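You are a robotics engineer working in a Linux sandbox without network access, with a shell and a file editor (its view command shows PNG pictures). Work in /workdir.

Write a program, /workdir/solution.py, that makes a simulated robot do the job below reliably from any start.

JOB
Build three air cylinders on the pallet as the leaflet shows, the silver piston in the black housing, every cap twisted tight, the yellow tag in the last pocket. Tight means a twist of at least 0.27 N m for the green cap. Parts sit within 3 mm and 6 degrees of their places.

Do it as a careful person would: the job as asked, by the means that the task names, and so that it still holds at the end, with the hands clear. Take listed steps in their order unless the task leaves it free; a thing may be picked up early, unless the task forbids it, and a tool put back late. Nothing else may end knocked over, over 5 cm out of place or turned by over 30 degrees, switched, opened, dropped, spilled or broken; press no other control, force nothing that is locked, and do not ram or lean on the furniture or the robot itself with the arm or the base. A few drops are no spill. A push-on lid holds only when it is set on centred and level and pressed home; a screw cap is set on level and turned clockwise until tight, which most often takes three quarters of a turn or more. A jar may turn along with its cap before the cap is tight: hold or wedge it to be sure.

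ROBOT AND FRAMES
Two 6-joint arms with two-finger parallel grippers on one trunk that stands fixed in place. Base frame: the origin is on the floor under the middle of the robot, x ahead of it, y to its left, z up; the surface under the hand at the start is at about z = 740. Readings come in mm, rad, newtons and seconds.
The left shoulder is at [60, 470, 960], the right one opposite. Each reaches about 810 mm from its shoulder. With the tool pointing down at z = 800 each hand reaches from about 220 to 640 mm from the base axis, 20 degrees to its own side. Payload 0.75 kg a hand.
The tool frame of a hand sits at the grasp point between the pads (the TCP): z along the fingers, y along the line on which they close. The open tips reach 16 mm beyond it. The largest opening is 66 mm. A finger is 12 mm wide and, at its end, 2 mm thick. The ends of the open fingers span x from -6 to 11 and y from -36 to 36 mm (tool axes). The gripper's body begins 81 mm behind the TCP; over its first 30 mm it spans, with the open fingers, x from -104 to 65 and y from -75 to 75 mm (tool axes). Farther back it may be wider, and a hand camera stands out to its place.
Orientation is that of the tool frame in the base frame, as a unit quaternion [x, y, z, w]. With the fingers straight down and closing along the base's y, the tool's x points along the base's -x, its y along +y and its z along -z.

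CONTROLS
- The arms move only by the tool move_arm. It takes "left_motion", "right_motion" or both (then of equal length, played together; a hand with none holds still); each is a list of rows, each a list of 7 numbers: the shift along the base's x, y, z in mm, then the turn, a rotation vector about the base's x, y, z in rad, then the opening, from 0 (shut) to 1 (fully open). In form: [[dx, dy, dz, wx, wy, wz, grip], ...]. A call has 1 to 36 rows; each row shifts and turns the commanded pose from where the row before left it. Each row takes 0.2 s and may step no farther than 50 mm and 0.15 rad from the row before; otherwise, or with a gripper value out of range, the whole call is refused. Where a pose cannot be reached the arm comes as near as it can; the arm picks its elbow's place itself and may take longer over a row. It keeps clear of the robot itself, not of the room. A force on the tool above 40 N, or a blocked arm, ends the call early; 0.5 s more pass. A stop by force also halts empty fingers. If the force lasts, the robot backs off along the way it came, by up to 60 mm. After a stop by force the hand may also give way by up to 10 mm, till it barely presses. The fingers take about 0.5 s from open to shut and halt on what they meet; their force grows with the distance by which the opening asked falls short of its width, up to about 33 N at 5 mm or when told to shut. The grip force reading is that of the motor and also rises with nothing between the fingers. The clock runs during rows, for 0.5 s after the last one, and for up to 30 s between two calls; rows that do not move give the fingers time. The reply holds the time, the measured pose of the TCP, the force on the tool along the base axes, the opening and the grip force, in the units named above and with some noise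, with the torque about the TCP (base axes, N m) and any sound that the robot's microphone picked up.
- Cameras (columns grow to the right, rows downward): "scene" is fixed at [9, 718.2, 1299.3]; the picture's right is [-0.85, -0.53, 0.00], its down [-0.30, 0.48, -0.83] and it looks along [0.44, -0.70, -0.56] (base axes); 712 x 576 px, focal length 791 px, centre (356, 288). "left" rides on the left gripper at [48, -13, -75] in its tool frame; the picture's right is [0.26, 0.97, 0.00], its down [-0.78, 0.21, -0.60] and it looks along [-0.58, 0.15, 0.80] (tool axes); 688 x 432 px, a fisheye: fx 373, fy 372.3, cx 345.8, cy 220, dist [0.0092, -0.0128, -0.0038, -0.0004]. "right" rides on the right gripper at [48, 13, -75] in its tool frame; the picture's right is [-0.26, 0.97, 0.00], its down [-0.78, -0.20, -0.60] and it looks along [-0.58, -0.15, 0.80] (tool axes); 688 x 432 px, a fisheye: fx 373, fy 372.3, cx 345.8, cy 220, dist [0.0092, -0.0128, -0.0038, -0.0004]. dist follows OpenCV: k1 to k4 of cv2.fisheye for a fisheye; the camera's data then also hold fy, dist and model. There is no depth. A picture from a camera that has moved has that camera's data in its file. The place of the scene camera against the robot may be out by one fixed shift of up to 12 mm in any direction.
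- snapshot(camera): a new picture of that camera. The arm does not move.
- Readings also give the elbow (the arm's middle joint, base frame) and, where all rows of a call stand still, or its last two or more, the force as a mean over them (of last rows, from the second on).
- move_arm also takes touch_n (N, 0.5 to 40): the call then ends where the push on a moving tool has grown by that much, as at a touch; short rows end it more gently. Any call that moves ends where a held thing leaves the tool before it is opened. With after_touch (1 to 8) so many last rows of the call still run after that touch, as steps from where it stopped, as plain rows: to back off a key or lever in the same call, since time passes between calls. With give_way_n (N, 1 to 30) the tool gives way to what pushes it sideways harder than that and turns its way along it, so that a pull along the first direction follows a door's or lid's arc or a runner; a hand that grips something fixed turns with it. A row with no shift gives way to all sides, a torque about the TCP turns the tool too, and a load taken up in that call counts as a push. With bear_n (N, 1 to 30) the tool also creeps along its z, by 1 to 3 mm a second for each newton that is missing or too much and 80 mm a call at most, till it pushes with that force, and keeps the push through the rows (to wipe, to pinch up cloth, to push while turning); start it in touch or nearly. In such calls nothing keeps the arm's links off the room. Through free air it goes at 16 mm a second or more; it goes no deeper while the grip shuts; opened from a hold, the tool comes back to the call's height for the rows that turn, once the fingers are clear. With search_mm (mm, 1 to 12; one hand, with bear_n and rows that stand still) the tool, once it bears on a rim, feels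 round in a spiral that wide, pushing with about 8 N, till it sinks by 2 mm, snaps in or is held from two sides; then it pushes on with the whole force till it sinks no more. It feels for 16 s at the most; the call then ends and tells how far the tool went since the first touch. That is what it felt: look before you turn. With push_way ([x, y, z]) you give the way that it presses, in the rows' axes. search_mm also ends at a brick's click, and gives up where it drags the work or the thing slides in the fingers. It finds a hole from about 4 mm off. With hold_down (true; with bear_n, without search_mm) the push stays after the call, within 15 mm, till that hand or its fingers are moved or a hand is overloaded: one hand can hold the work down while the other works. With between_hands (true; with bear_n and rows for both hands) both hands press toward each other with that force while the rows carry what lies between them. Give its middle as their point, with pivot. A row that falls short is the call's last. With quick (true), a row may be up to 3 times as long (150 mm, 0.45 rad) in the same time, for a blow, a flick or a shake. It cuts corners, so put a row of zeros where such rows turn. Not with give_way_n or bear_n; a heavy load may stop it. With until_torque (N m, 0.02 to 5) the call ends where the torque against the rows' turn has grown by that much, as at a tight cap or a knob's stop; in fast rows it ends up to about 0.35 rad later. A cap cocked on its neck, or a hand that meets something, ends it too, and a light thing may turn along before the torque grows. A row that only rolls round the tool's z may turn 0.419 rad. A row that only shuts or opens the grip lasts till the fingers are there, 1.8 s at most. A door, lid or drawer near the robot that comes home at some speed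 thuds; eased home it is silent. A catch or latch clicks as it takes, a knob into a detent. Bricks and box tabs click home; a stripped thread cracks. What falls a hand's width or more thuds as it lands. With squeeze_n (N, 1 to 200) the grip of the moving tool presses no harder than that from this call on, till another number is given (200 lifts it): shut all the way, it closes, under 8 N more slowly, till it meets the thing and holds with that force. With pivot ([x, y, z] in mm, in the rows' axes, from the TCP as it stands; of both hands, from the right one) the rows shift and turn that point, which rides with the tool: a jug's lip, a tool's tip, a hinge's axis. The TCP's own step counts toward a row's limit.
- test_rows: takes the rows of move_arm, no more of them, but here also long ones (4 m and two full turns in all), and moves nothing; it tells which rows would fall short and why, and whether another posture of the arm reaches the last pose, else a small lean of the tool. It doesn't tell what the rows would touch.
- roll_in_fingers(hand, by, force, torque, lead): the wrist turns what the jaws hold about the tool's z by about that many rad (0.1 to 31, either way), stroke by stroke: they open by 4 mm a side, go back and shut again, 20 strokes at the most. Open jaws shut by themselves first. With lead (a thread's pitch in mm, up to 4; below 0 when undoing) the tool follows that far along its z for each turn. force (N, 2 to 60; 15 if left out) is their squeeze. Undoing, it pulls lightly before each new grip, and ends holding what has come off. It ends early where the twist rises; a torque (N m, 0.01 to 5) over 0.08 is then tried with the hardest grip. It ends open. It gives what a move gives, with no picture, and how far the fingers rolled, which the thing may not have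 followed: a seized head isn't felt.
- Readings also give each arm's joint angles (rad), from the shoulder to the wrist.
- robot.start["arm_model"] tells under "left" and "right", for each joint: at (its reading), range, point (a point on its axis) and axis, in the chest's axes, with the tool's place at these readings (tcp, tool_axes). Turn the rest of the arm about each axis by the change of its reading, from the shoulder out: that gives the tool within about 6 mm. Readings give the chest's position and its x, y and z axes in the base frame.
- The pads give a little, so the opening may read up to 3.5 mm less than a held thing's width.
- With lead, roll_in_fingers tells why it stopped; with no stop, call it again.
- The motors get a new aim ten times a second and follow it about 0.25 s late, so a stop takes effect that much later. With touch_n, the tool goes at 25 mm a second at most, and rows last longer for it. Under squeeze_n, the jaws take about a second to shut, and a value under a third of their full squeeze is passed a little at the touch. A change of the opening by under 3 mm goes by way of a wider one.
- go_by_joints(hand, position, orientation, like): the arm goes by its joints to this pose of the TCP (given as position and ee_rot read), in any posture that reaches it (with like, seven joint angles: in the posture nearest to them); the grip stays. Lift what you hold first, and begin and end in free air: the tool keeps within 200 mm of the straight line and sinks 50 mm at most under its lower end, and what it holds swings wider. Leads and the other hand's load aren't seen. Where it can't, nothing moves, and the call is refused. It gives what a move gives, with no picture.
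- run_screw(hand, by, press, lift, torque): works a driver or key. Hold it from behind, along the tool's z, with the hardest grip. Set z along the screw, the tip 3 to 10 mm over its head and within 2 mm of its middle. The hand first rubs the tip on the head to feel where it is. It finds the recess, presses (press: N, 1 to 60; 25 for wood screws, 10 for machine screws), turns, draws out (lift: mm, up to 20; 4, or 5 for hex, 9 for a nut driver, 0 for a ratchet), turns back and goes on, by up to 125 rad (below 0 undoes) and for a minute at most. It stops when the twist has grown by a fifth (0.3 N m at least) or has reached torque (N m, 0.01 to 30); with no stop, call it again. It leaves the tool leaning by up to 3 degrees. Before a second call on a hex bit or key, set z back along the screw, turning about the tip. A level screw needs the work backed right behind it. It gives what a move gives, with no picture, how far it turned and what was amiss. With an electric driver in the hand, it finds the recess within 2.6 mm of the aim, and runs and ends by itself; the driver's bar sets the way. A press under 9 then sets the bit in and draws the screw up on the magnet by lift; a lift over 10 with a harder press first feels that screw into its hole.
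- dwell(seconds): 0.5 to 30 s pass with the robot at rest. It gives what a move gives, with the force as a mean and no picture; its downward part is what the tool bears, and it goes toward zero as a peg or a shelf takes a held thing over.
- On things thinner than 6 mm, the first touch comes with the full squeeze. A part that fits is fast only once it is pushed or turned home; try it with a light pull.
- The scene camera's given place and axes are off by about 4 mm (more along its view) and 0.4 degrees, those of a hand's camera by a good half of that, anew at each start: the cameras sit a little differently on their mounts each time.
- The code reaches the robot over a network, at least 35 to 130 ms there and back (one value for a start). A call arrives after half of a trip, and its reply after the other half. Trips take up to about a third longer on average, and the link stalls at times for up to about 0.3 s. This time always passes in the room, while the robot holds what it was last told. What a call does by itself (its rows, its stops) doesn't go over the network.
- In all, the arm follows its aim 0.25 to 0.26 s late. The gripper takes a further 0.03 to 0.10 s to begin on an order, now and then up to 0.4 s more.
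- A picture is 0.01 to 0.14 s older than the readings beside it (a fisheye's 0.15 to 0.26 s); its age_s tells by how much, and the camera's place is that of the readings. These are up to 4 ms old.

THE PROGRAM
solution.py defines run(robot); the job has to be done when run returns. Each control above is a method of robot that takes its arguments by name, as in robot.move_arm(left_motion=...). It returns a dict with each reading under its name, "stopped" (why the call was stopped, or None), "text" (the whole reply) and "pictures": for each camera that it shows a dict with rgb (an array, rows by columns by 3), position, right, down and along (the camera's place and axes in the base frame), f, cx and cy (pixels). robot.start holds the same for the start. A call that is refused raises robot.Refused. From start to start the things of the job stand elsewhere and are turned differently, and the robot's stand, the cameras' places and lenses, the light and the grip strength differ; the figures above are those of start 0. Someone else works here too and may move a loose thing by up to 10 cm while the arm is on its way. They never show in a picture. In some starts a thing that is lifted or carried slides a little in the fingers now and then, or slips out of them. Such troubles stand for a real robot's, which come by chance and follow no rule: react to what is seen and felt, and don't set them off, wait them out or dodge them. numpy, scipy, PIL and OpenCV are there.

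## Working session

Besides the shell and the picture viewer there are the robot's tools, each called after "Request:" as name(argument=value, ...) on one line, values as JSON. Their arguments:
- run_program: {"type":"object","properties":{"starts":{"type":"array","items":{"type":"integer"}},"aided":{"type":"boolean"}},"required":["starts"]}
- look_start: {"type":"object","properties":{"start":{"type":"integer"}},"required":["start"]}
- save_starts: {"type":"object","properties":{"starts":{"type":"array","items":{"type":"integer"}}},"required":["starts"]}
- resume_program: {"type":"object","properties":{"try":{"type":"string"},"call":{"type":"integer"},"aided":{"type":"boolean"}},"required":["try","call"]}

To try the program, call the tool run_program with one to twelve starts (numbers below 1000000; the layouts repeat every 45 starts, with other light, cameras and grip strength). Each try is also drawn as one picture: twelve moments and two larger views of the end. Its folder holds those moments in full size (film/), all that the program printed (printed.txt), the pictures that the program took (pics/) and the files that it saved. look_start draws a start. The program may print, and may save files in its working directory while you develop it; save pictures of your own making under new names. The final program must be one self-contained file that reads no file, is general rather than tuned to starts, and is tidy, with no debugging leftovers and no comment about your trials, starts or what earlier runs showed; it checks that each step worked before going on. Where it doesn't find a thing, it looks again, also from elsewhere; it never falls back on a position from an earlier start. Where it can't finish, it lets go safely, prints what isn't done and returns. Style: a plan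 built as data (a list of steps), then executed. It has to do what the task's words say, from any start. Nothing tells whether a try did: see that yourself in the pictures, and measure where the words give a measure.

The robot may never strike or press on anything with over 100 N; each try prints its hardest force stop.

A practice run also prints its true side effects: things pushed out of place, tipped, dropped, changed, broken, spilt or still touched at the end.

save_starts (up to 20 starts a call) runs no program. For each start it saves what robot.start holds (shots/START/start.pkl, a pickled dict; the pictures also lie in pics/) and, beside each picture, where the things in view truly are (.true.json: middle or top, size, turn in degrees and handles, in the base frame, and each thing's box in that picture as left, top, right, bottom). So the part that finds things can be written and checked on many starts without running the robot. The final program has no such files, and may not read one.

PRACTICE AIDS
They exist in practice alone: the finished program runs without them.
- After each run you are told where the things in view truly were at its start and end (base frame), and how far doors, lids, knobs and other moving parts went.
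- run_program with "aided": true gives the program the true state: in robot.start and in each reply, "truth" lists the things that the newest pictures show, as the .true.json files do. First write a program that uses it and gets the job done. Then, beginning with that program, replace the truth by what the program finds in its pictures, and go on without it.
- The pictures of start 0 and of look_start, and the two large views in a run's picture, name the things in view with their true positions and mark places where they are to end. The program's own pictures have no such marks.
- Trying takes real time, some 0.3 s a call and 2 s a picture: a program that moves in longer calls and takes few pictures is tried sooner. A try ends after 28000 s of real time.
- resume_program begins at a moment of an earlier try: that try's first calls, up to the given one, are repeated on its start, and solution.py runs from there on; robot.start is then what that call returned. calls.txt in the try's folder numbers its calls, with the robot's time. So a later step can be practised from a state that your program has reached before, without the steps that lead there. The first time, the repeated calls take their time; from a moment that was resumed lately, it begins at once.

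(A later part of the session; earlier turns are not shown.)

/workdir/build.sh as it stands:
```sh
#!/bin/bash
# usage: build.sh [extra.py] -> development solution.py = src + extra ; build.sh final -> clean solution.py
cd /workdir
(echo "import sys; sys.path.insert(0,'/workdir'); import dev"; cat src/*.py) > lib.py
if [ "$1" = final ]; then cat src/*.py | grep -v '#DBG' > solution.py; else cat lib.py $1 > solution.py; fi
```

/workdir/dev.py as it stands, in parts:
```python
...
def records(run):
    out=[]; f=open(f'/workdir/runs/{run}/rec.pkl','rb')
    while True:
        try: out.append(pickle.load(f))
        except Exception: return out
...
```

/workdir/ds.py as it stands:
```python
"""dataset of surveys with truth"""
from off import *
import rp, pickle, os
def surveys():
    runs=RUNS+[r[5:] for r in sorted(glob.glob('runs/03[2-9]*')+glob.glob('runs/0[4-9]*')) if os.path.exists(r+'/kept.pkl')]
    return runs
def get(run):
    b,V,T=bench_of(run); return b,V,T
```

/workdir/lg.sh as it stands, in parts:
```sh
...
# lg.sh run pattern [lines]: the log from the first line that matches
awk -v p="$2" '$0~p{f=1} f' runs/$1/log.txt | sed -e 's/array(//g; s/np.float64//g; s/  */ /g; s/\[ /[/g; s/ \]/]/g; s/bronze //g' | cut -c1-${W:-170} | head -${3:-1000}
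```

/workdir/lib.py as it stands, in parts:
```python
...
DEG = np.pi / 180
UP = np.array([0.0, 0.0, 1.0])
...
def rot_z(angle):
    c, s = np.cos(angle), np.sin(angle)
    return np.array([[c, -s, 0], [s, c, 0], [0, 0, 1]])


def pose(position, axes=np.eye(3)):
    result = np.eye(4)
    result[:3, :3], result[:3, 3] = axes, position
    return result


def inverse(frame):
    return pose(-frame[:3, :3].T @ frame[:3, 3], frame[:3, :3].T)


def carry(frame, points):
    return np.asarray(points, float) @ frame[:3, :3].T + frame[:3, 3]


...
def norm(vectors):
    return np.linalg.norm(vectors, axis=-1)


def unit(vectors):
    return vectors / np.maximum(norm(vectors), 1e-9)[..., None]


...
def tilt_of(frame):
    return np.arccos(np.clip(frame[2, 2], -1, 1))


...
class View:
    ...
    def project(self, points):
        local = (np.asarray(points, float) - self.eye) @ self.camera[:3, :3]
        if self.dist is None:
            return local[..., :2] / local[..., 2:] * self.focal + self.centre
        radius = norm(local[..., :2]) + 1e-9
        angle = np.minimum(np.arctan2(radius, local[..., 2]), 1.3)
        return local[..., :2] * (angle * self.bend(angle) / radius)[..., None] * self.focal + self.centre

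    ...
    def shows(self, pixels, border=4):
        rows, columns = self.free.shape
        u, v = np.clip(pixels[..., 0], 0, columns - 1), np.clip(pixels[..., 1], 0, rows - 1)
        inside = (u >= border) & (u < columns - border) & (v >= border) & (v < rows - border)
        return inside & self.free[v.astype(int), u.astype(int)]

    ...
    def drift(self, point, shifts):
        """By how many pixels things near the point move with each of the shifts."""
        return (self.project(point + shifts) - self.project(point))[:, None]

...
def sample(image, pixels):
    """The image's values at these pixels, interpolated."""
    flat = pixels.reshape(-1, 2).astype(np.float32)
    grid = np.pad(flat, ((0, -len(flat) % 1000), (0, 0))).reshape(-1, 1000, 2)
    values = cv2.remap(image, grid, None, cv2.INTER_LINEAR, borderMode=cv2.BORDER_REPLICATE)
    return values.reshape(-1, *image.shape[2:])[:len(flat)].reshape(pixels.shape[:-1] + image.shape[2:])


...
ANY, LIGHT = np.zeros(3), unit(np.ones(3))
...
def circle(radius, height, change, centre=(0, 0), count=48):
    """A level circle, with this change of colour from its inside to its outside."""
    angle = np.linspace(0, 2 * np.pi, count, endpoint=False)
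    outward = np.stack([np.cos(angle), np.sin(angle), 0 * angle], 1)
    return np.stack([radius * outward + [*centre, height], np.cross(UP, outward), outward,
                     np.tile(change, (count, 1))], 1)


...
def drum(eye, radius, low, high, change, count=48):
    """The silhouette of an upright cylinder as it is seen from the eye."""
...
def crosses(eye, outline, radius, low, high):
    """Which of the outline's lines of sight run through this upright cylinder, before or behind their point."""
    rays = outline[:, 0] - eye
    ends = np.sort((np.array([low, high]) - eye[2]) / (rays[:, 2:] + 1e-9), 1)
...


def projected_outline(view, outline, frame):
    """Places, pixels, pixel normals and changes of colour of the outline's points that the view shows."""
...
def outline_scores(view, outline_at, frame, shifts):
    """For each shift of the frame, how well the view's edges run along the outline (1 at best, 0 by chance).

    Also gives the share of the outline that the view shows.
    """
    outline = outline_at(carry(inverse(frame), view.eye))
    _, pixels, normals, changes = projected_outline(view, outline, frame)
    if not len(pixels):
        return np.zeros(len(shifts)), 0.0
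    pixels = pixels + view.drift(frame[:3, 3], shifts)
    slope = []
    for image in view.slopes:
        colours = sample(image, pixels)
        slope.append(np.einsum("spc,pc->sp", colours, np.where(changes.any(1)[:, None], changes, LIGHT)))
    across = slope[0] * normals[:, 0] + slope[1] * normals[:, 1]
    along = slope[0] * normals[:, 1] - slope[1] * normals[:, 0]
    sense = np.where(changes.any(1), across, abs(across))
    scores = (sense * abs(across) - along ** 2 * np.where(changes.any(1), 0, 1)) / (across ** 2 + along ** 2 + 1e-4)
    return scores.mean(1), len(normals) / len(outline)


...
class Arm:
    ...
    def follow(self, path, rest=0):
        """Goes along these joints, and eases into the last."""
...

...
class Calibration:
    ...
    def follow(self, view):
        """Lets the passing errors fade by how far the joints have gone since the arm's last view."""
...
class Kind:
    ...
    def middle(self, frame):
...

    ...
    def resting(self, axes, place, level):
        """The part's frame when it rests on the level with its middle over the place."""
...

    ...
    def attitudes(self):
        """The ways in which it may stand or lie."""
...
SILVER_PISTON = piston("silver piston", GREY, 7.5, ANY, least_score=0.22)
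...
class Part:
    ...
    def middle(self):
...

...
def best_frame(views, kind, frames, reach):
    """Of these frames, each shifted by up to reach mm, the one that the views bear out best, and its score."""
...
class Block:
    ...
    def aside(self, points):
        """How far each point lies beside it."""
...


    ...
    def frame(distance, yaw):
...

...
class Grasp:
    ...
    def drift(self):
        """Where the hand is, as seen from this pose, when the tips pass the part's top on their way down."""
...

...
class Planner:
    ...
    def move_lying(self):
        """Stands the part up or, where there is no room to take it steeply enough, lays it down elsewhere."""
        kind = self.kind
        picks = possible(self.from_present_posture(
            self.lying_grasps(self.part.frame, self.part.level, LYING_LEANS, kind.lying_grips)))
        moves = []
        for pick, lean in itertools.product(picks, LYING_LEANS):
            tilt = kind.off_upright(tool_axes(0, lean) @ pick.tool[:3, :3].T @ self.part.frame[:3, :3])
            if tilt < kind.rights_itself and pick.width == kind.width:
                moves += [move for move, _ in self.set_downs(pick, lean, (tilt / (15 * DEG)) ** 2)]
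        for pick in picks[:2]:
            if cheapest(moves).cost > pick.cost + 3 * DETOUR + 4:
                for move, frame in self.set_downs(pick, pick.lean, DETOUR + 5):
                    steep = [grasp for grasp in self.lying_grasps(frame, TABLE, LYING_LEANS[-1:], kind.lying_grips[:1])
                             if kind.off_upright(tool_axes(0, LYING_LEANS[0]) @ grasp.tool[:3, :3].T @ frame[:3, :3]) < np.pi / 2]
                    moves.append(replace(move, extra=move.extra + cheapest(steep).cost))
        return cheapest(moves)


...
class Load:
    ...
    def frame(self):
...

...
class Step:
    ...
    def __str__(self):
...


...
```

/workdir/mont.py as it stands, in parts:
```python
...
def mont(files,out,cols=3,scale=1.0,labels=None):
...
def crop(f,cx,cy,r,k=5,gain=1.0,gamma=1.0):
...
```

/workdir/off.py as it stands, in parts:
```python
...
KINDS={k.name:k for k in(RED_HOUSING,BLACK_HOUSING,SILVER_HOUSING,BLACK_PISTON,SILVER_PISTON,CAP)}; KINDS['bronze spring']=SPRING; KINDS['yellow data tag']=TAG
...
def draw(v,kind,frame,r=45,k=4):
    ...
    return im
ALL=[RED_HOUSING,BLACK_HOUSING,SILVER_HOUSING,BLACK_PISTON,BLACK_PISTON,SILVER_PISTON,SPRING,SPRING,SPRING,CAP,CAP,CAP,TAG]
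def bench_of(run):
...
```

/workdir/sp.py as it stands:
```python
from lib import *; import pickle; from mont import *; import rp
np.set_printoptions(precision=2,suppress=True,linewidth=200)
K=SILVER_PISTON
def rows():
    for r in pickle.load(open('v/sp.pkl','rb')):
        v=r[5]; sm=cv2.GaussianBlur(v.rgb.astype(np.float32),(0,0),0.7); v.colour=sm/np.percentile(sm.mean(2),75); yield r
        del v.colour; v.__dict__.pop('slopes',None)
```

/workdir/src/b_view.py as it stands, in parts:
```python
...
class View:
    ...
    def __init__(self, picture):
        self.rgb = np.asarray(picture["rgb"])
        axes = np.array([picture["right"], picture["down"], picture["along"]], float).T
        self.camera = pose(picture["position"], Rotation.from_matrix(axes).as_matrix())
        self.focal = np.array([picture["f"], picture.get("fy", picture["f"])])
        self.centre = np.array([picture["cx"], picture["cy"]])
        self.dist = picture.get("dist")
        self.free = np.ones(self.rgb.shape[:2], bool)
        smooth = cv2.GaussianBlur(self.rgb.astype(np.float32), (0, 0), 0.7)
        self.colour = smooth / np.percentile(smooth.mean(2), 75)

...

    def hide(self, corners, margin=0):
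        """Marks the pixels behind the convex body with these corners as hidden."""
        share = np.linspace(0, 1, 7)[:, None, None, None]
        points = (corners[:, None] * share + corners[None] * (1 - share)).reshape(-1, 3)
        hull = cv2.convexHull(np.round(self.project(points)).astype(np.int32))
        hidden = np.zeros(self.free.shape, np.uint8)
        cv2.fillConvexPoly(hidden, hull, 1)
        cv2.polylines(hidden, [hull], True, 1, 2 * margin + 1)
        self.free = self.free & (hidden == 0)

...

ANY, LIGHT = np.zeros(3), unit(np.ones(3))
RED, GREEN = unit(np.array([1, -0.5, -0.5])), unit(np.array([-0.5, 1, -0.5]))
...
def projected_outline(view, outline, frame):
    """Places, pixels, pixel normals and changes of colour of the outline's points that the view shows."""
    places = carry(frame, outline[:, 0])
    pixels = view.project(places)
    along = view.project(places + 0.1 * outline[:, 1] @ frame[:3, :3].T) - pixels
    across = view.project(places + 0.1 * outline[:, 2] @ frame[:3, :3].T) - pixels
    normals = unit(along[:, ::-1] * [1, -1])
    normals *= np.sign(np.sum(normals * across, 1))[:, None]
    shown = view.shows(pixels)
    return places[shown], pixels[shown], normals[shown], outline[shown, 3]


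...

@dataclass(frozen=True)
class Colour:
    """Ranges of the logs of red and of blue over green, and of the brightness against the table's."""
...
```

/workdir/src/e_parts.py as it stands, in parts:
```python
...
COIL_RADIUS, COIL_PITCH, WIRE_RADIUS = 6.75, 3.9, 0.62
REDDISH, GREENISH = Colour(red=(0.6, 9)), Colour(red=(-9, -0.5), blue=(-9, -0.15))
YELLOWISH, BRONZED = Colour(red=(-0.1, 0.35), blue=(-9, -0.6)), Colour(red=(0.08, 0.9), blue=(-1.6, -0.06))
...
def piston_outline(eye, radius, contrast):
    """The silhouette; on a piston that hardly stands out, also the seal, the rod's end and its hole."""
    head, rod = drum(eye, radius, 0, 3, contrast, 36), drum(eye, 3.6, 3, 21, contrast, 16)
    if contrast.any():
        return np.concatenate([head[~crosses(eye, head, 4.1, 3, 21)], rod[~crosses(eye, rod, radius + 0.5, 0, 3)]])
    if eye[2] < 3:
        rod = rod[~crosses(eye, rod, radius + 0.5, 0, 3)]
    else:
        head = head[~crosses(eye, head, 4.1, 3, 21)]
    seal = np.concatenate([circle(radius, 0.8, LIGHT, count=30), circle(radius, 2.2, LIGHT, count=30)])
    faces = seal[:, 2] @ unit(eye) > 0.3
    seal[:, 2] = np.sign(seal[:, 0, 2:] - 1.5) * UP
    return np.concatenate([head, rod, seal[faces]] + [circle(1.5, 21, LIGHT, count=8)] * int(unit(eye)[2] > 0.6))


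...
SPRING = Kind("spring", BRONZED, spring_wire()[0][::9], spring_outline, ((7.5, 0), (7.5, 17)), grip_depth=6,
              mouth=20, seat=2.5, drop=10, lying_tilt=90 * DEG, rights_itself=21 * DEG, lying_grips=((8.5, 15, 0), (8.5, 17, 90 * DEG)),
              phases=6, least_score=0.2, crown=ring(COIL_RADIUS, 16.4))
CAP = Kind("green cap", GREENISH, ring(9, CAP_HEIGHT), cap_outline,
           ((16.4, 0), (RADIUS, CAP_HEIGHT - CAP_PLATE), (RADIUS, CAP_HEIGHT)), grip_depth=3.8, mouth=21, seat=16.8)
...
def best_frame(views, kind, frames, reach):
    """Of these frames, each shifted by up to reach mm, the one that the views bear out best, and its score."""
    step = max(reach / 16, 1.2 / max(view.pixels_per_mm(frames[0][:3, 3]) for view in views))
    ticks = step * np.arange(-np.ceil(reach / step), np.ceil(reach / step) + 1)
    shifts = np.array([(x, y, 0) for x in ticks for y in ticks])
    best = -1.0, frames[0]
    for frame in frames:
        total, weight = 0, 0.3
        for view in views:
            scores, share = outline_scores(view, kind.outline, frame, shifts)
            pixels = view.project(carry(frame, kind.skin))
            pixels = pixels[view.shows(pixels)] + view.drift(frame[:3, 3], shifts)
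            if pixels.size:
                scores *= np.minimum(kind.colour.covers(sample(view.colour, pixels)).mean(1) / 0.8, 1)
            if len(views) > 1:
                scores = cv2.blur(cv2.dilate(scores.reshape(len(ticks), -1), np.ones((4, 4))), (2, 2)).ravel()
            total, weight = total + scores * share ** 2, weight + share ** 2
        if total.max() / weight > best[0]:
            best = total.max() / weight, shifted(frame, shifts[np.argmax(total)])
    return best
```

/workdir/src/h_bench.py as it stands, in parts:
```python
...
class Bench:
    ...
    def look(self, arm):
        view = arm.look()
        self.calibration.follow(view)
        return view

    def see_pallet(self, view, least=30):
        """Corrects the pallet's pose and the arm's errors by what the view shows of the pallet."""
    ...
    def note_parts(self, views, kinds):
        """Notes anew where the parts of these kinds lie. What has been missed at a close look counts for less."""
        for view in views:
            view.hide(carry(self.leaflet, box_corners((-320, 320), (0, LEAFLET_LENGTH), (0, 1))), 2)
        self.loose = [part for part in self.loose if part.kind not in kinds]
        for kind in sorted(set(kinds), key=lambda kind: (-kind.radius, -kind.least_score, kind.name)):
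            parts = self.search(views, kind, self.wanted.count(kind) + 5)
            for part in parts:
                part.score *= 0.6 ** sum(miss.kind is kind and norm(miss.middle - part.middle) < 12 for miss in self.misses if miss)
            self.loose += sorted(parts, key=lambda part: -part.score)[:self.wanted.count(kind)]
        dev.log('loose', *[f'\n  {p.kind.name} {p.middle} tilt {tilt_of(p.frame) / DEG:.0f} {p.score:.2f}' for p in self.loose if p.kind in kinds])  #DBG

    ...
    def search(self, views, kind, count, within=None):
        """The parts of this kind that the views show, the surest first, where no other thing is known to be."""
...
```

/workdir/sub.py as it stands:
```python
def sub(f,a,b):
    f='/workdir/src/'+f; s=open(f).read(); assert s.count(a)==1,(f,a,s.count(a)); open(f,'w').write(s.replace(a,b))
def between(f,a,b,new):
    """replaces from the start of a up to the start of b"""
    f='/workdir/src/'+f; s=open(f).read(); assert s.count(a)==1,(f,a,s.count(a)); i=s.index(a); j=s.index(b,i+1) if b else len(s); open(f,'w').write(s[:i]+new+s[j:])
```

View /workdir/v/a.png

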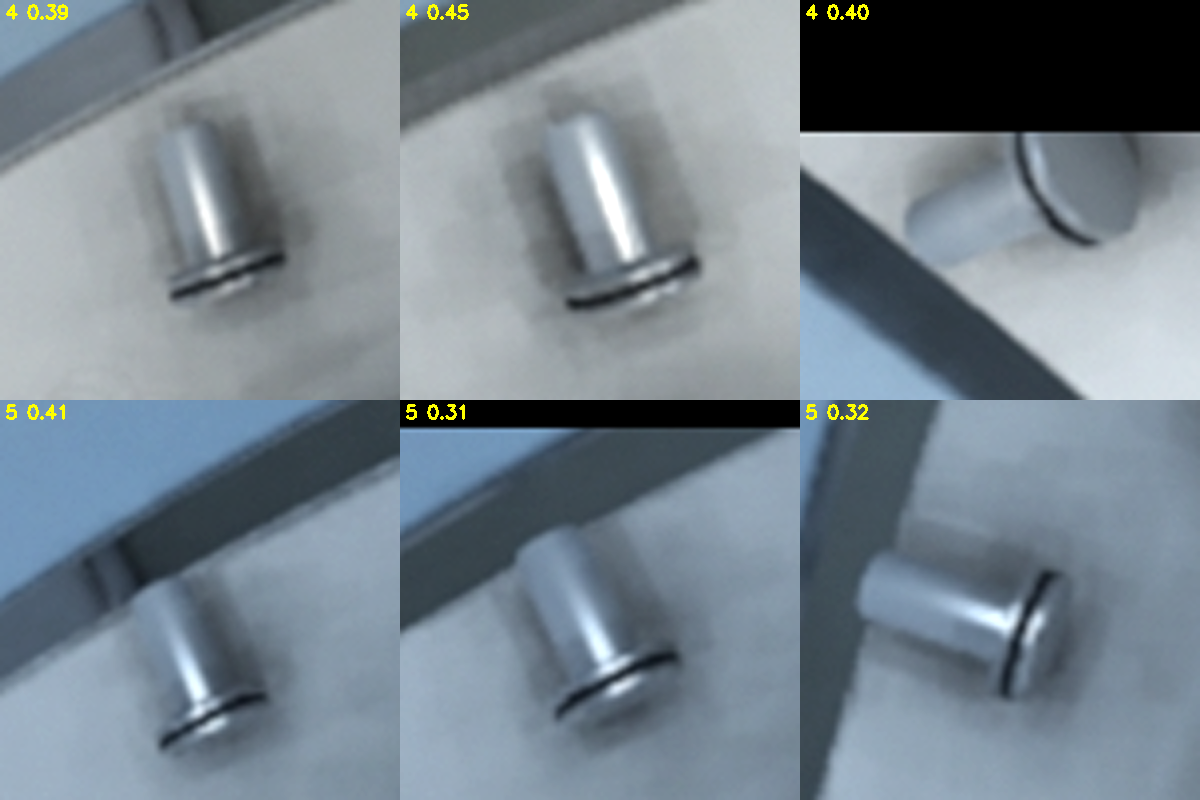

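```bash
cd /workdir && cat > t2.py <<'E'
from sp import *
import lib,sys,time
def groups(eye,radius=7.5):
    head, rod = drum(eye, radius, 0, 3, ANY, 36), drum(eye, 3.6, 3, 21, ANY, 16)
    if eye[2] < 3: rod = rod[~crosses(eye, rod, radius + 0.5, 0, 3)]
    else: head = head[~crosses(eye, head, 4.1, 3, 21)]
    seal = np.concatenate([circle(radius, 0.8, LIGHT, count=30), circle(radius, 2.2, LIGHT, count=30)])
    faces = seal[:, 2] @ unit(eye) > 0.3
    seal[:, 2] = np.sign(seal[:, 0, 2:] - 1.5) * UP
    e=np.zeros((0,4,3))
    return head,rod,seal[faces] if abs(unit(eye)[2])<0.9 else e,circle(1.5, 21, LIGHT, count=8) if unit(eye)[2] > 0.6 else e,circle(3.6,21,ANY,count=16) if unit(eye)[2]>0.3 else e
out=[]
for run,i,ly,level,f,v,s in rows():
    if run in('028_start5',) : continue
    eye=carry(inverse(f),v.eye); r=[ly,level,norm(eye),unit(eye)[2]]
    for g in groups(eye):
        if not len(g): r+=[np.nan]*3; continue
        _,px,n,ch=projected_outline(v,g,f)
        if not len(px): r+=[np.nan]*3; continue
        sl=[sample(im,px)@LIGHT for im in v.slopes]; a=sl[0]*n[:,0]+sl[1]*n[:,1]; b=sl[0]*n[:,1]-sl[1]*n[:,0]
        r+=[np.median(a),np.median(abs(a)),np.median(abs(b))]
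    out.append(r)
out=np.array(out,float)
np.set_printoptions(precision=3)
for name,m in dict(stand_table_near=(out[:,0]==0)&(out[:,1]==740)&(out[:,2]<200),stand_table_far=(out[:,0]==0)&(out[:,1]==740)&(out[:,2]>200),holder=out[:,1]==754,ly_near=(out[:,0]==1)&(out[:,2]<200),ly_far=(out[:,0]==1)&(out[:,2]>200)).items():
    print(name,m.sum())
    for k,g in enumerate(['head','rod','seal','hole','end']): print('  ',g,*[np.nanpercentile(out[m,4+3*k+j],[10,50,90]) for j in range(3)],np.isfinite(out[m,4+3*k]).sum())
E
python t2.py 2>&1 | grep -v -i warn
```

```text
  return _nanquantile_unchecked(
stand_table_near 37
   head [-0.007  0.011  0.034] [0.034 0.074 0.149] [0.009 0.021 0.042] 37
   rod [-0.081 -0.033  0.024] [0.023 0.056 0.121] [0.011 0.016 0.024] 37
   seal [0.114 0.224 0.327] [0.118 0.224 0.327] [0.024 0.035 0.047] 24
   hole [0.098 0.188 0.29 ] [0.098 0.188 0.29 ] [0.013 0.023 0.059] 37
   end [-0.424 -0.07   0.017] [0.022 0.07  0.424] [0.008 0.018 0.032] 37
stand_table_far 107
   head [-0.018  0.04   0.112] [0.036 0.069 0.149] [0.011 0.021 0.035] 107
   rod [-0.076  0.01   0.065] [0.027 0.058 0.165] [0.013 0.022 0.035] 107
   seal [0.001 0.088 0.21 ] [0.005 0.106 0.21 ] [0.005 0.033 0.051] 75
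   hole [0.057 0.131 0.293] [0.057 0.131 0.293] [0.01  0.025 0.066] 89
   end [-0.181 -0.033  0.039] [0.026 0.058 0.181] [0.009 0.017 0.036] 103
holder 28
   head [-0.175 -0.136 -0.08 ] [0.108 0.136 0.175] [0.016 0.023 0.04 ] 28
   rod [-0.061 -0.001  0.083] [0.058 0.091 0.165] [0.014 0.021 0.025] 28
   seal [-0.008  0.044  0.144] [0.137 0.164 0.207] [0.03  0.039 0.056] 18
   hole [0.06  0.104 0.259] [0.06  0.104 0.259] [0.008 0.025 0.049] 24
   end [-0.222 -0.097 -0.04 ] [0.06  0.1   0.222] [0.01  0.018 0.038] 26
ly_near 5
   head [0.002 0.057 0.079] [0.057 0.061 0.08 ] [0.017 0.023 0.027] 5
   rod [-0.065 -0.016 -0.001] [0.032 0.046 0.073] [0.006 0.01  0.014] 5
   seal [0.23  0.243 0.247] [0.23  0.243 0.247] [0.019 0.037 0.045] 5
   hole [nan nan nan] [nan nan nan] [nan nan nan] 0
   end [nan nan nan] [nan nan nan] [nan nan nan] 0
ly_far 13
   head [-0.027  0.052  0.169] [0.044 0.077 0.173] [0.013 0.021 0.033] 13
   rod [-0.068 -0.001  0.022] [0.01  0.04  0.105] [0.009 0.017 0.028] 13
   seal [0.032 0.071 0.247] [0.042 0.082 0.25 ] [0.008 0.03  0.067] 13
   hole [-0. -0. -0.] [0.01 0.01 0.01] [0.014 0.014 0.014] 1
   end [-0.002 -0.002 -0.002] [0.002 0.002 0.002] [0.005 0.005 0.005] 1
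```

```bash
cd /workdir && cat > t2.py <<'E'
from sp import *
import lib,sys,time,truth
P={}
def outline(eye,radius=7.5):
    head, rod = drum(eye, radius, 0, 3, ANY, P['head']), drum(eye, 3.6, 3, 21, ANY, 16)
    if eye[2] < 3: rod = rod[~crosses(eye, rod, radius + 0.5, 0, 3)]
    else: head = head[~crosses(eye, head, 4.1, 3, 21)]
    seal = np.concatenate([circle(radius, 0.8, LIGHT, count=P['seal']), circle(radius, 2.2, LIGHT, count=P['seal'])])
    faces = seal[:, 2] @ unit(eye) > P['face']
    seal[:, 2] = np.sign(seal[:, 0, 2:] - 1.5) * UP
    return np.concatenate([head,rod,seal[faces]]+[circle(1.5, 21, LIGHT, count=P['hole'])]*int(unit(eye)[2] > 0.5))
def outline_scores(view, outline_at, frame, shifts):
    outline = outline_at(carry(inverse(frame), view.eye))
    _, pixels, normals, changes = projected_outline(view, outline, frame)
    if not len(pixels): return np.zeros(len(shifts)), 0.0
    pixels = pixels + view.drift(frame[:3, 3], shifts)
    slope = [np.einsum("spc,pc->sp", sample(image, pixels), np.where(changes.any(1)[:, None], changes, LIGHT)) for image in view.slopes]
    across = slope[0] * normals[:, 0] + slope[1] * normals[:, 1]
    along = slope[0] * normals[:, 1] - slope[1] * normals[:, 0]
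    sense = np.where(changes.any(1), across, abs(across))
    scores = (sense * abs(across) - along ** 2 * np.where(changes.any(1), 0, 1)) / (across ** 2 + along ** 2 + P['floor']**2)
    return scores.mean(1), len(normals) / len(outline)
lib.outline_scores=outline_scores
K2=replace(K,outline=outline)
V=[dict(head=36,seal=30,hole=8,face=.3,floor=.01),dict(head=36,seal=30,hole=8,face=.3,floor=.03),dict(head=36,seal=60,hole=20,face=.4,floor=.03),dict(head=24,seal=60,hole=20,face=.4,floor=.05),dict(head=24,seal=90,hole=30,face=.45,floor=.04)]
res=[[] for _ in V]; rng=np.random.default_rng(0); seen={}
for run,i,ly,level,f,v,s in rows():
    d=norm(v.eye-f[:3,3])
    if not 125<d<200: continue
    seen[run]=seen.get(run,0)+1
    if seen[run]>3: continue
    c=K.middle(f); others=[c+rng.uniform(30,45)*rot_z(a)[:,0] for a in(0,1.57,3.14,4.7)]; others=[o for o in others if v.shows(v.project(o),20)][:2]
    for k,p in enumerate(V):
        P.update(p); A=K.attitudes()
        st=best_frame([v],K2,[K.resting(A[0],c,level)],11); li=best_frame([v],K2,[K.resting(a,c,level) for a in A[1:]],11)
        good,bad=(li,st) if ly else (st,li)
        res[k].append((run,ly,good[0],norm(K.middle(good[1])-c),bad[0],max([best_frame([v],K2,[K.resting(a,o,level) for a in A[::2]],11)[0] for o in others],default=0)))
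for k,p in enumerate(V):
    r=np.array([x[1:] for x in res[k]],float); print(p); print('  true',np.percentile(r[:,1],[0,10,50]),'wrong att',np.percentile(r[:,3],[50,90,100]),'margin',np.sort(r[:,1]-r[:,3])[:5],'elsewhere',np.percentile(r[:,4],[50,90,100]))
    print('  ',[(x[0][9:],round(x[2],2),round(x[3],1),round(x[4],2)) for x in res[k] if x[3]>2 or x[1] or x[2]<x[4]+0.05].__str__().replace('np.float64','').replace('np.float32',''))
E
time python t2.py 2>&1 | grep -v -i warn
```

```text
{'head': 36, 'seal': 30, 'hole': 8, 'face': 0.3, 'floor': 0.01}
  true [0.26 0.38 0.46] wrong att [0.28 0.35 0.48] margin [-0.1  -0.06 -0.03 -0.01  0.01] elsewhere [0.19 0.27 0.32]
   [('29', (0.42), (0.0), (0.48)), ('29', (0.39), (0.0), (0.42)), ('4', (0.4), (0.7), (0.17)), ('4', (0.47), (0.7), (0.36)), ('4', (0.4), (0.0), (0.19)), ('42', (0.33), (1.0), (0.44)), ('43', (0.54), (0.0), (0.24)), ('43', (0.48), (0.7), (0.22)), ('5', (0.39), (0.0), (0.22)), ('5', (0.41), (2.8), (0.29)), ('5', (0.47), (5.2), (0.26)), ('6', (0.26), (0.0), (0.26)), ('6', (0.3), (0.0), (0.28))]
{'head': 36, 'seal': 30, 'hole': 8, 'face': 0.3, 'floor': 0.03}
  true [0.23 0.29 0.4 ] wrong att [0.23 0.3  0.37] margin [-0.09 -0.01  0.01  0.05  0.07] elsewhere [0.15 0.21 0.27]
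   [('29', (0.38), (0.0), (0.37)), ('29', (0.32), (0.0), (0.33)), ('4', (0.36), (0.7), (0.12)), ('4', (0.42), (0.7), (0.26)), ('4', (0.36), (0.0), (0.16)), ('42', (0.27), (0.7), (0.36)), ('43', (0.49), (0.0), (0.2)), ('43', (0.43), (0.7), (0.18)), ('5', (0.35), (0.0), (0.19)), ('5', (0.34), (2.8), (0.2)), ('5', (0.4), (5.2), (0.17)), ('6', (0.23), (0.0), (0.18))]
{'head': 36, 'seal': 60, 'hole': 20, 'face': 0.4, 'floor': 0.03}
  true [0.32 0.36 0.44] wrong att [0.22 0.27 0.41] margin [-0.06  0.03  0.04  0.1   0.12] elsewhere [0.18 0.25 0.3 ]
   [('29', (0.42), (0.0), (0.39)), ('29', (0.37), (0.0), (0.33)), ('4', (0.43), (0.7), (0.12)), ('4', (0.47), (0.7), (0.27)), ('4', (0.42), (0.7), (0.18)), ('42', (0.35), (0.0), (0.41)), ('43', (0.54), (0.0), (0.25)), ('43', (0.48), (0.7), (0.18)), ('5', (0.35), (7.8), (0.18)), ('5', (0.41), (2.8), (0.24)), ('5', (0.44), (5.2), (0.19))]
{'head': 24, 'seal': 60, 'hole': 20, 'face': 0.4, 'floor': 0.05}
  true [0.24 0.34 0.4 ] wrong att [0.19 0.24 0.34] margin [-0.02  0.06  0.06  0.07  0.09] elsewhere [0.16 0.21 0.31]
   [('4', (0.41), (0.7), (0.1)), ('4', (0.45), (0.7), (0.21)), ('4', (0.41), (0.7), (0.14)), ('42', (0.32), (0.0), (0.34)), ('43', (0.52), (0.0), (0.24)), ('43', (0.45), (0.7), (0.15)), ('5', (0.35), (6.3), (0.17)), ('5', (0.39), (2.8), (0.2)), ('5', (0.38), (5.2), (0.18))]
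{'head': 24, 'seal': 90, 'hole': 30, 'face': 0.45, 'floor': 0.04}
  true [0.3  0.4  0.47] wrong att [0.23 0.28 0.4 ] margin [-0.02  0.08  0.08  0.08  0.1 ] elsewhere [0.2  0.24 0.37]
   [('4', (0.47), (0.7), (0.12)), ('4', (0.51), (0.7), (0.25)), ('4', (0.47), (0.7), (0.17)), ('42', (0.39), (0.0), (0.4)), ('43', (0.58), (0.0), (0.3)), ('43', (0.51), (0.7), (0.17)), ('5', (0.41), (6.3), (0.19)), ('5', (0.46), (2.8), (0.24)), ('5', (0.44), (5.2), (0.21))]
real	4m58.084s
user	4m58.810s
sys	0m10.284s
```

```bash
cd /workdir && cp -r src src_old3 && cat > e.py <<'E'
from sub import *
sub('b_view.py','''        self.free = np.ones(self.rgb.shape[:2], bool)
''','''        self.free = np.ones(self.rgb.shape[:2], bool)
        self.screens = []  # blocks that hide what is behind them
''')
sub('b_view.py','''    def hide(self, corners, margin=0):''','''    def sees(self, points):
        seen, rays = self.shows(self.project(points)), points - self.eye
        for block in self.screens:
            level = self.eye + rays * ((block.top - self.eye[2]) / np.minimum(rays[:, 2:], -1e-3))
            seen &= (points[:, 2] > block.top - 2) | (block.aside(level) > 0)
        return seen

    def hide(self, corners, margin=0):''')
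sub('b_view.py','''    shown = view.shows(pixels)
    return places[shown]''','''    shown = view.sees(places)
    return places[shown]''')
between('b_view.py','def outline_scores','@dataclass(frozen=True)\nclass Colour','''def outline_scores(view, outline_at, frame, shifts):
    """For each shift of the frame, how well the view's edges run along the outline (1 at best, 0 by chance).

    Edges that all run one way count for little. Also gives the share of the outline that the view shows.
    """
    outline = outline_at(carry(inverse(frame), view.eye))
    _, pixels, normals, changes = projected_outline(view, outline, frame)
    if not len(pixels):
        return np.zeros(len(shifts)), 0.0
    pixels = np.float32(pixels) + np.float32(view.drift(frame[:3, 3], shifts))
    known, (u, v) = changes.any(1), np.float32(normals.T)
    by_u, by_v = (np.einsum("spc,pc->sp", sample(image, pixels), np.float32(np.where(known[:, None], changes, LIGHT)))
                  for image in view.slopes)
    across, along = by_u * u + by_v * v, by_u * v - by_v * u
    scores = np.where(known, across * abs(across), across ** 2 - along ** 2) / (across ** 2 + along ** 2 + GRAIN ** 2)
    uu, vv, uv = (scores @ weights / len(u) for weights in (u * u, v * v, u * v))
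    return 2 * np.sqrt(np.maximum(uu * vv - uv ** 2, 0)) * (uu + vv > 0), len(u) / len(outline)


''')
sub('b_view.py','''ANY, LIGHT = np.zeros(3)''','''GRAIN = 0.035  # the change of colour from pixel to pixel that a plain surface may show
ANY, LIGHT = np.zeros(3)''')
sub('e_parts.py','''    seal = np.concatenate([circle(radius, 0.8, LIGHT, count=30), circle(radius, 2.2, LIGHT, count=30)])
    faces = seal[:, 2] @ unit(eye) > 0.3''','''    seal = np.concatenate([circle(radius, 0.8, LIGHT, count=70), circle(radius, 2.2, LIGHT, count=70)])
    faces = seal[:, 2] @ unit(eye) > 0.45''')
sub('e_parts.py','''[circle(1.5, 21, LIGHT, count=8)] * int(unit(eye)[2] > 0.6))''','''[circle(1.5, 21, LIGHT, count=24)] * int(unit(eye)[2] > 0.5))''')
sub('e_parts.py','''drum(eye, radius, 0, 3, contrast, 36), drum''','''drum(eye, radius, 0, 3, contrast, 30), drum''')
sub('e_parts.py','''            pixels = view.project(carry(frame, kind.skin))
            pixels = pixels[view.shows(pixels)] + view.drift(frame[:3, 3], shifts)''','''            skin = carry(frame, kind.skin)
            pixels = view.project(skin[view.sees(skin)]) + view.drift(frame[:3, 3], shifts)''')
sub('e_parts.py','Colour(red=(-9, -0.5), blue=(-9, -0.15))','Colour(red=(-9, -0.22), blue=(-9, -0.1))')
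sub('h_bench.py','''        self.calibration.follow(view)
        return view
''','''        self.calibration.follow(view)
        view.screens = self.holders + [self.pallet_block]
        return view
''')
sub('h_bench.py','''LEAFLET_LENGTH), (0, 1))), 2)
        self.loose = [''','''LEAFLET_LENGTH), (0, 1))), 2)
            view.screens = self.holders + [self.pallet_block]
        self.loose = [''')
E
python e.py && ./build.sh && cat > t3.py <<'E'
from ds import *
import sys,time
dev.log=lambda *a:None
runs=[r for r in surveys() if r[:3] in('028','035') or r>'036'][int(sys.argv[1])::2]
for run in runs:
    t0=time.time(); b,V,T=bench_of(run); views=V[:14]; del V
    for v in views: v.screens=b.holders+[b.pallet_block]
    R=dev.records(run); T=[]
    for n,k,r in R[:32]:
        for t in r.get('truth',[]):
            if not any(o['name']==t['name'] and norm(np.subtract(o['centre'],t['centre']))<4 for o in T): T.append(t)
    del R
    out=[]
    for kind in sorted(set(ALL), key=lambda kind: (-kind.radius, -kind.least_score, kind.name)):
        parts=b.search(views,replace(kind,least_score=0.1) if kind not in(SPRING,CAP) else kind,ALL.count(kind)+5)
        tr=[t for t in T if KINDS.get(t['name']) is kind]; good=[];bad=[]
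        for p in parts:
            p.kind=kind; m=[t for t in tr if norm((p.middle-t['centre'])[:2])<9 and (t.get('tilt',0)<45)==p.upright and abs(p.middle[2]-t['centre'][2])<6]
            (good if m else bad).append(p.score)
        b.loose+=parts[:ALL.count(kind)]
        out.append('%s %s|%s'%(kind.name[0]+kind.name.split()[-1][0],','.join('%.0f'%(100*g) for g in good+[0]*(len(tr)-len(good))),'%.0f'%(100*max(bad)) if bad else ''))
    print(run,' '.join(out),'%.0fs'%(time.time()-t0),flush=True)
E
(OMP_NUM_THREADS=1 python t3.py 0 > v/s0.txt 2>&1 &) ; OMP_NUM_THREADS=1 timeout 550 python t3.py 1 > v/s1.txt 2>&1; cat v/s0.txt v/s1.txt
```

```text
028_start1 bh 84| gc 65,64,61| rh 78| sh 74|11 yt 47| bp 81,79|31 sp 26|27 ss 44,25,0| 49s
028_start16 bh 79| gc 68,66,65| rh 71| sh 68|12 yt 38| bp 74,49|46 sp 43|21 ss 48,38,0| 46s
028_start26 bh 82| gc 67,65,60| rh 74| sh 71| yt 40| bp 89,83|13 sp 51|19 ss 52,47,29| 50s
028_start35 bh 86| gc 69,66,64| rh 68| sh 74|11 yt 38| bp 88,73|15 sp 49|17 ss 57,49,0| 50s
028_start4 bh 85|23 gc 67,64,64| rh 79| sh 73|11 yt 40| bp 83,71|35 sp 37|20 ss 50,49,34| 48s
028_start43 bh 87| gc 67,64,62| rh 75| sh 71|13 yt 38| bp 88,86| sp 36|30 ss 47,35,0| 57s
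035_start11 bh 83| gc 68,65,64| rh 76| sh 71|11 yt 42| bp 90,85|19 sp 63|28 ss 44,25,24| 49s
028_start10 bh 81| gc 66,64,61| rh 79| sh 68|14 yt 40| bp 79,74|24 sp 58|26 ss 50,31,0| 42s
028_start20 bh 80| gc 68,68,66| rh 81| sh 67|13 yt 42| bp 89,76|20 sp 39|25 ss 42,42,35| 43s
028_start29 bh 79| gc 71,69,69| rh 81| sh 67|12 yt 35| bp 90,86|11 sp 41|20 ss 65,33,28| 44s
028_start38 bh 88| gc 65,65,62| rh 70| sh 71|15 yt 37| bp 84,84|15 sp 45|22 ss 66,44,44| 52s
028_start42 bh 82| gc 67,62,60| rh 78| sh 69|12 yt 40| bp 89,77|38 sp 40|30 ss 71,36,33| 48s
028_start5 bh 83| gc 67,66,63| rh 65|10 sh 76|11 yt 36| bp 88,78|33 sp 37|29 ss 41,35,0| 46s
035_start2 bh 86| gc 69,68,67| rh 82| sh 76| yt 47| bp 88,82|39 sp 57|23 ss 70,57,47| 54s
035_start9 bh 81| gc 68,66,65| rh 81| sh 70|10 yt 38| bp 86,85|15 sp 33|24 ss 64,57,37| 57s
```

```bash
cd /workdir && cat > t4.py <<'E'
from ds import *
import sys,time,lib
dev.log=lambda *a:None
ims=[];lab=[]
object.__setattr__(SPRING,'least_score',0.05); object.__setattr__(SILVER_PISTON,'least_score',0.1)
for run in sys.argv[2:]:
    b,V,T=bench_of(run); views=V[:14]; del V
    for v in views: v.screens=b.holders+[b.pallet_block]
    for t in T:
        k=KINDS.get(t['name'])
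        if k and k not in(SPRING,SILVER_PISTON): b.loose.append(Part(k,pose(np.array(t['centre'])-UP*k.height/2),740))
    for kind in (SILVER_PISTON,SPRING):
        parts=b.search(views,kind,ALL.count(kind)+5); tr=[t for t in T if KINDS.get(t['name']) is kind]
        print(run,kind.name,[(t['centre'],t.get('tilt')) for t in tr],*['\n   %s %.0f %.2f'%(p.middle,tilt_of(p.frame)/DEG,p.score) for p in parts[:4]])
        for p in parts[:2] if kind is SILVER_PISTON else []:
            if min(norm((p.middle-t['centre'])[:2]) for t in tr)>9 or p.score<0.3:
                for v in sorted([v for v in views if v.shows(v.project(p.middle),8)],key=lambda v:norm(v.eye-p.middle))[:2]: ims.append(rp.draw(v,kind,p.frame,25,4)); lab.append('%s %.2f'%(run[9:],p.score))
        for t in tr if kind is SPRING else []:
            c=np.array(t['centre'],float)
            if not any(norm((p.middle-c)[:2])<9 and p.score>0.2 for p in parts):
                for v in sorted([v for v in views if v.shows(v.project(c),8)],key=lambda v:norm(v.eye-c))[:3]: ims.append(crop(v.rgb[...,::-1].copy(),*v.project(c).astype(int),25,4)); lab.append('%s %.0f'%(run[9:],norm(v.eye-c)))
mont(ims,'v/%s.png'%sys.argv[1],7,labels=lab)
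E
(OMP_NUM_THREADS=1 python t4.py b 028_start1 028_start16 028_start35 028_start42 > v/s0.txt 2>&1 &) ; OMP_NUM_THREADS=1 python t4.py c 028_start43 028_start10 028_start5 035_start11 > v/s1.txt 2>&1; sleep 8; cat v/s0.txt v/s1.txt; python -c "
import cv2,numpy as np;cv2.imwrite('v/a.png',np.vstack([cv2.imread('v/b.png'),cv2.imread('v/c.png')]))"
```

```text
028_start1 silver piston [([574.0, -229.0, 750.0], 0)] 
   [ 370.38 -105.88  785.5 ] 0 0.27 
   [ 573.86 -231.23  750.5 ] 0 0.26 
   [445.95 515.83 745.74] 102 0.25 
   [ 541.87 -271.12  745.74] 102 0.20
028_start1 spring [([573.0, -164.0, 748.0], 0), ([494.0, -205.0, 747.0], 90), ([357.0, -302.0, 748.0], 0)] 
   [ 357.96 -303.54  748.5 ] 0 0.44 
   [ 575.03 -167.03  748.5 ] 0 0.25 
   [ 496.5  -207.43  747.5 ] 90 0.19
028_start16 silver piston [([492.0, 71.0, 750.0], 0)] 
   [493.18  74.28 750.5 ] 0 0.43 
   [344.62 166.   785.5 ] 0 0.21 
   [243.   -54.86 745.74] 102 0.17 
   [278.29 466.47 745.74] 102 0.17
028_start16 spring [([240.0, -55.0, 747.0], 90), ([334.0, -45.0, 748.0], 0), ([511.0, -49.0, 748.0], 0)] 
   [334.5 -42.9 748.5] 0 0.48 
   [511.5  -45.53 748.5 ] 0 0.38 
   [241.5  -53.41 747.5 ] 90 0.12
028_start35 silver piston [([391.0, 214.0, 750.0], 0)] 
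   [392.9  218.81 750.5 ] 0 0.49 
   [372.03  -1.65 745.74] 102 0.17 
   [ 183.42 -123.14  750.5 ] 0 0.17 
   [349.97 408.47 745.74] 102 0.17
028_start35 spring [([405.0, -79.0, 748.0], 0), ([372.0, 9.0, 747.0], 90), ([458.0, -97.0, 748.0], 0)] 
   [408.38 -75.94 748.5 ] 0 0.57 
   [461.43 -92.07 748.5 ] 0 0.49 
   [375.    13.51 747.5 ] 90 0.10
028_start42 silver piston [([370.0, -308.0, 750.0], 0)] 
   [ 373.44 -304.5   750.5 ] 0 0.40 
   [460.02 502.41 745.74] 102 0.30 
   [480.38 -67.56 780.74] 102 0.14 
   [ 201.85 -314.54  745.74] 102 0.13
028_start42 spring [([563.0, -84.0, 748.0], 0), ([401.0, -263.0, 762.0], 0), ([558.0, -126.0, 748.0], 0)] 
   [ 404.41 -258.91  762.5 ] 0 0.71 
   [ 560.46 -121.5   748.5 ] 0 0.36 
   [564.53 -79.5  748.5 ] 0 0.33
028_start43 silver piston [([463.0, -86.0, 746.0], 102)] 
   [463.92 -86.85 745.74] 102 0.36 
   [380.19   7.62 785.5 ] 0 0.30 
   [492.75 -62.24 750.5 ] 0 0.15 
   [ 517.51 -154.38  745.74] 102 0.14
028_start43 spring [([561.0, 10.0, 748.0], 0), ([425.0, -176.0, 747.0], 90), ([556.0, -189.0, 748.0], 0)] 
   [ 556.08 -190.5   748.5 ] 0 0.47 
   [563.07   7.5  748.5 ] 0 0.35 
   [ 426.39 -177.    747.5 ] 90 0.16
028_start10 silver piston [([469.0, -113.0, 764.0], 0)] 
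   [ 470.86 -109.74  764.5 ] 0 0.58 
   [381.81  55.44 785.5 ] 0 0.26 
   [ 196.58 -185.91  745.74] 102 0.16 
   [ 289.17 -154.11  745.74] 102 0.13
028_start10 spring [([564.0, -79.0, 747.0], 90), ([559.0, -146.0, 748.0], 0), ([571.0, 105.0, 748.0], 0)] 
   [ 561.58 -143.08  748.5 ] 0 0.50 
   [572.12 108.   748.5 ] 0 0.31 
   [566.62 -75.87 747.5 ] 90 0.13
028_start5 silver piston [([412.0, -216.0, 746.0], 102)] 
   [ 420.37 -212.83  745.74] 102 0.37 
   [407.19  21.81 785.5 ] 0 0.29 
   [331.95 317.89 745.74] 102 0.21 
   [397.57 -69.33 745.74] 102 0.15
028_start5 spring [([393.0, -85.0, 747.0], 90), ([321.0, -202.0, 748.0], 0), ([551.0, -111.0, 748.0], 0)] 
   [ 329.45 -200.05  748.5 ] 0 0.41 
   [ 557.45 -106.5   748.5 ] 0 0.35 
   [526.28  84.33 782.5 ] 90 0.08 
   [399.35 -81.58 747.5 ] 90 0.07
035_start11 silver piston [([456.0, -130.0, 764.0], 0), ([466.0, -52.0, 845.0], 1), ([469.0, -45.0, 804.0], 1), ([466.0, -48.0, 784.0], 0)] 
   [ 453.61 -127.5   764.5 ] 0 0.63 
   [380.88  12.   785.5 ] 0 0.28 
   [ 546.6  -171.31  745.74] 102 0.15 
   [176.28 149.02 750.5 ] 0 0.12
035_start11 spring [([541.0, 112.0, 748.0], 0), ([562.0, -35.0, 748.0], 0), ([306.0, 112.0, 748.0], 0)] 
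   [539.34 114.19 748.5 ] 0 0.44 
   [560.02 -33.   748.5 ] 0 0.25 
   [303.96 115.37 748.5 ] 0 0.24
```

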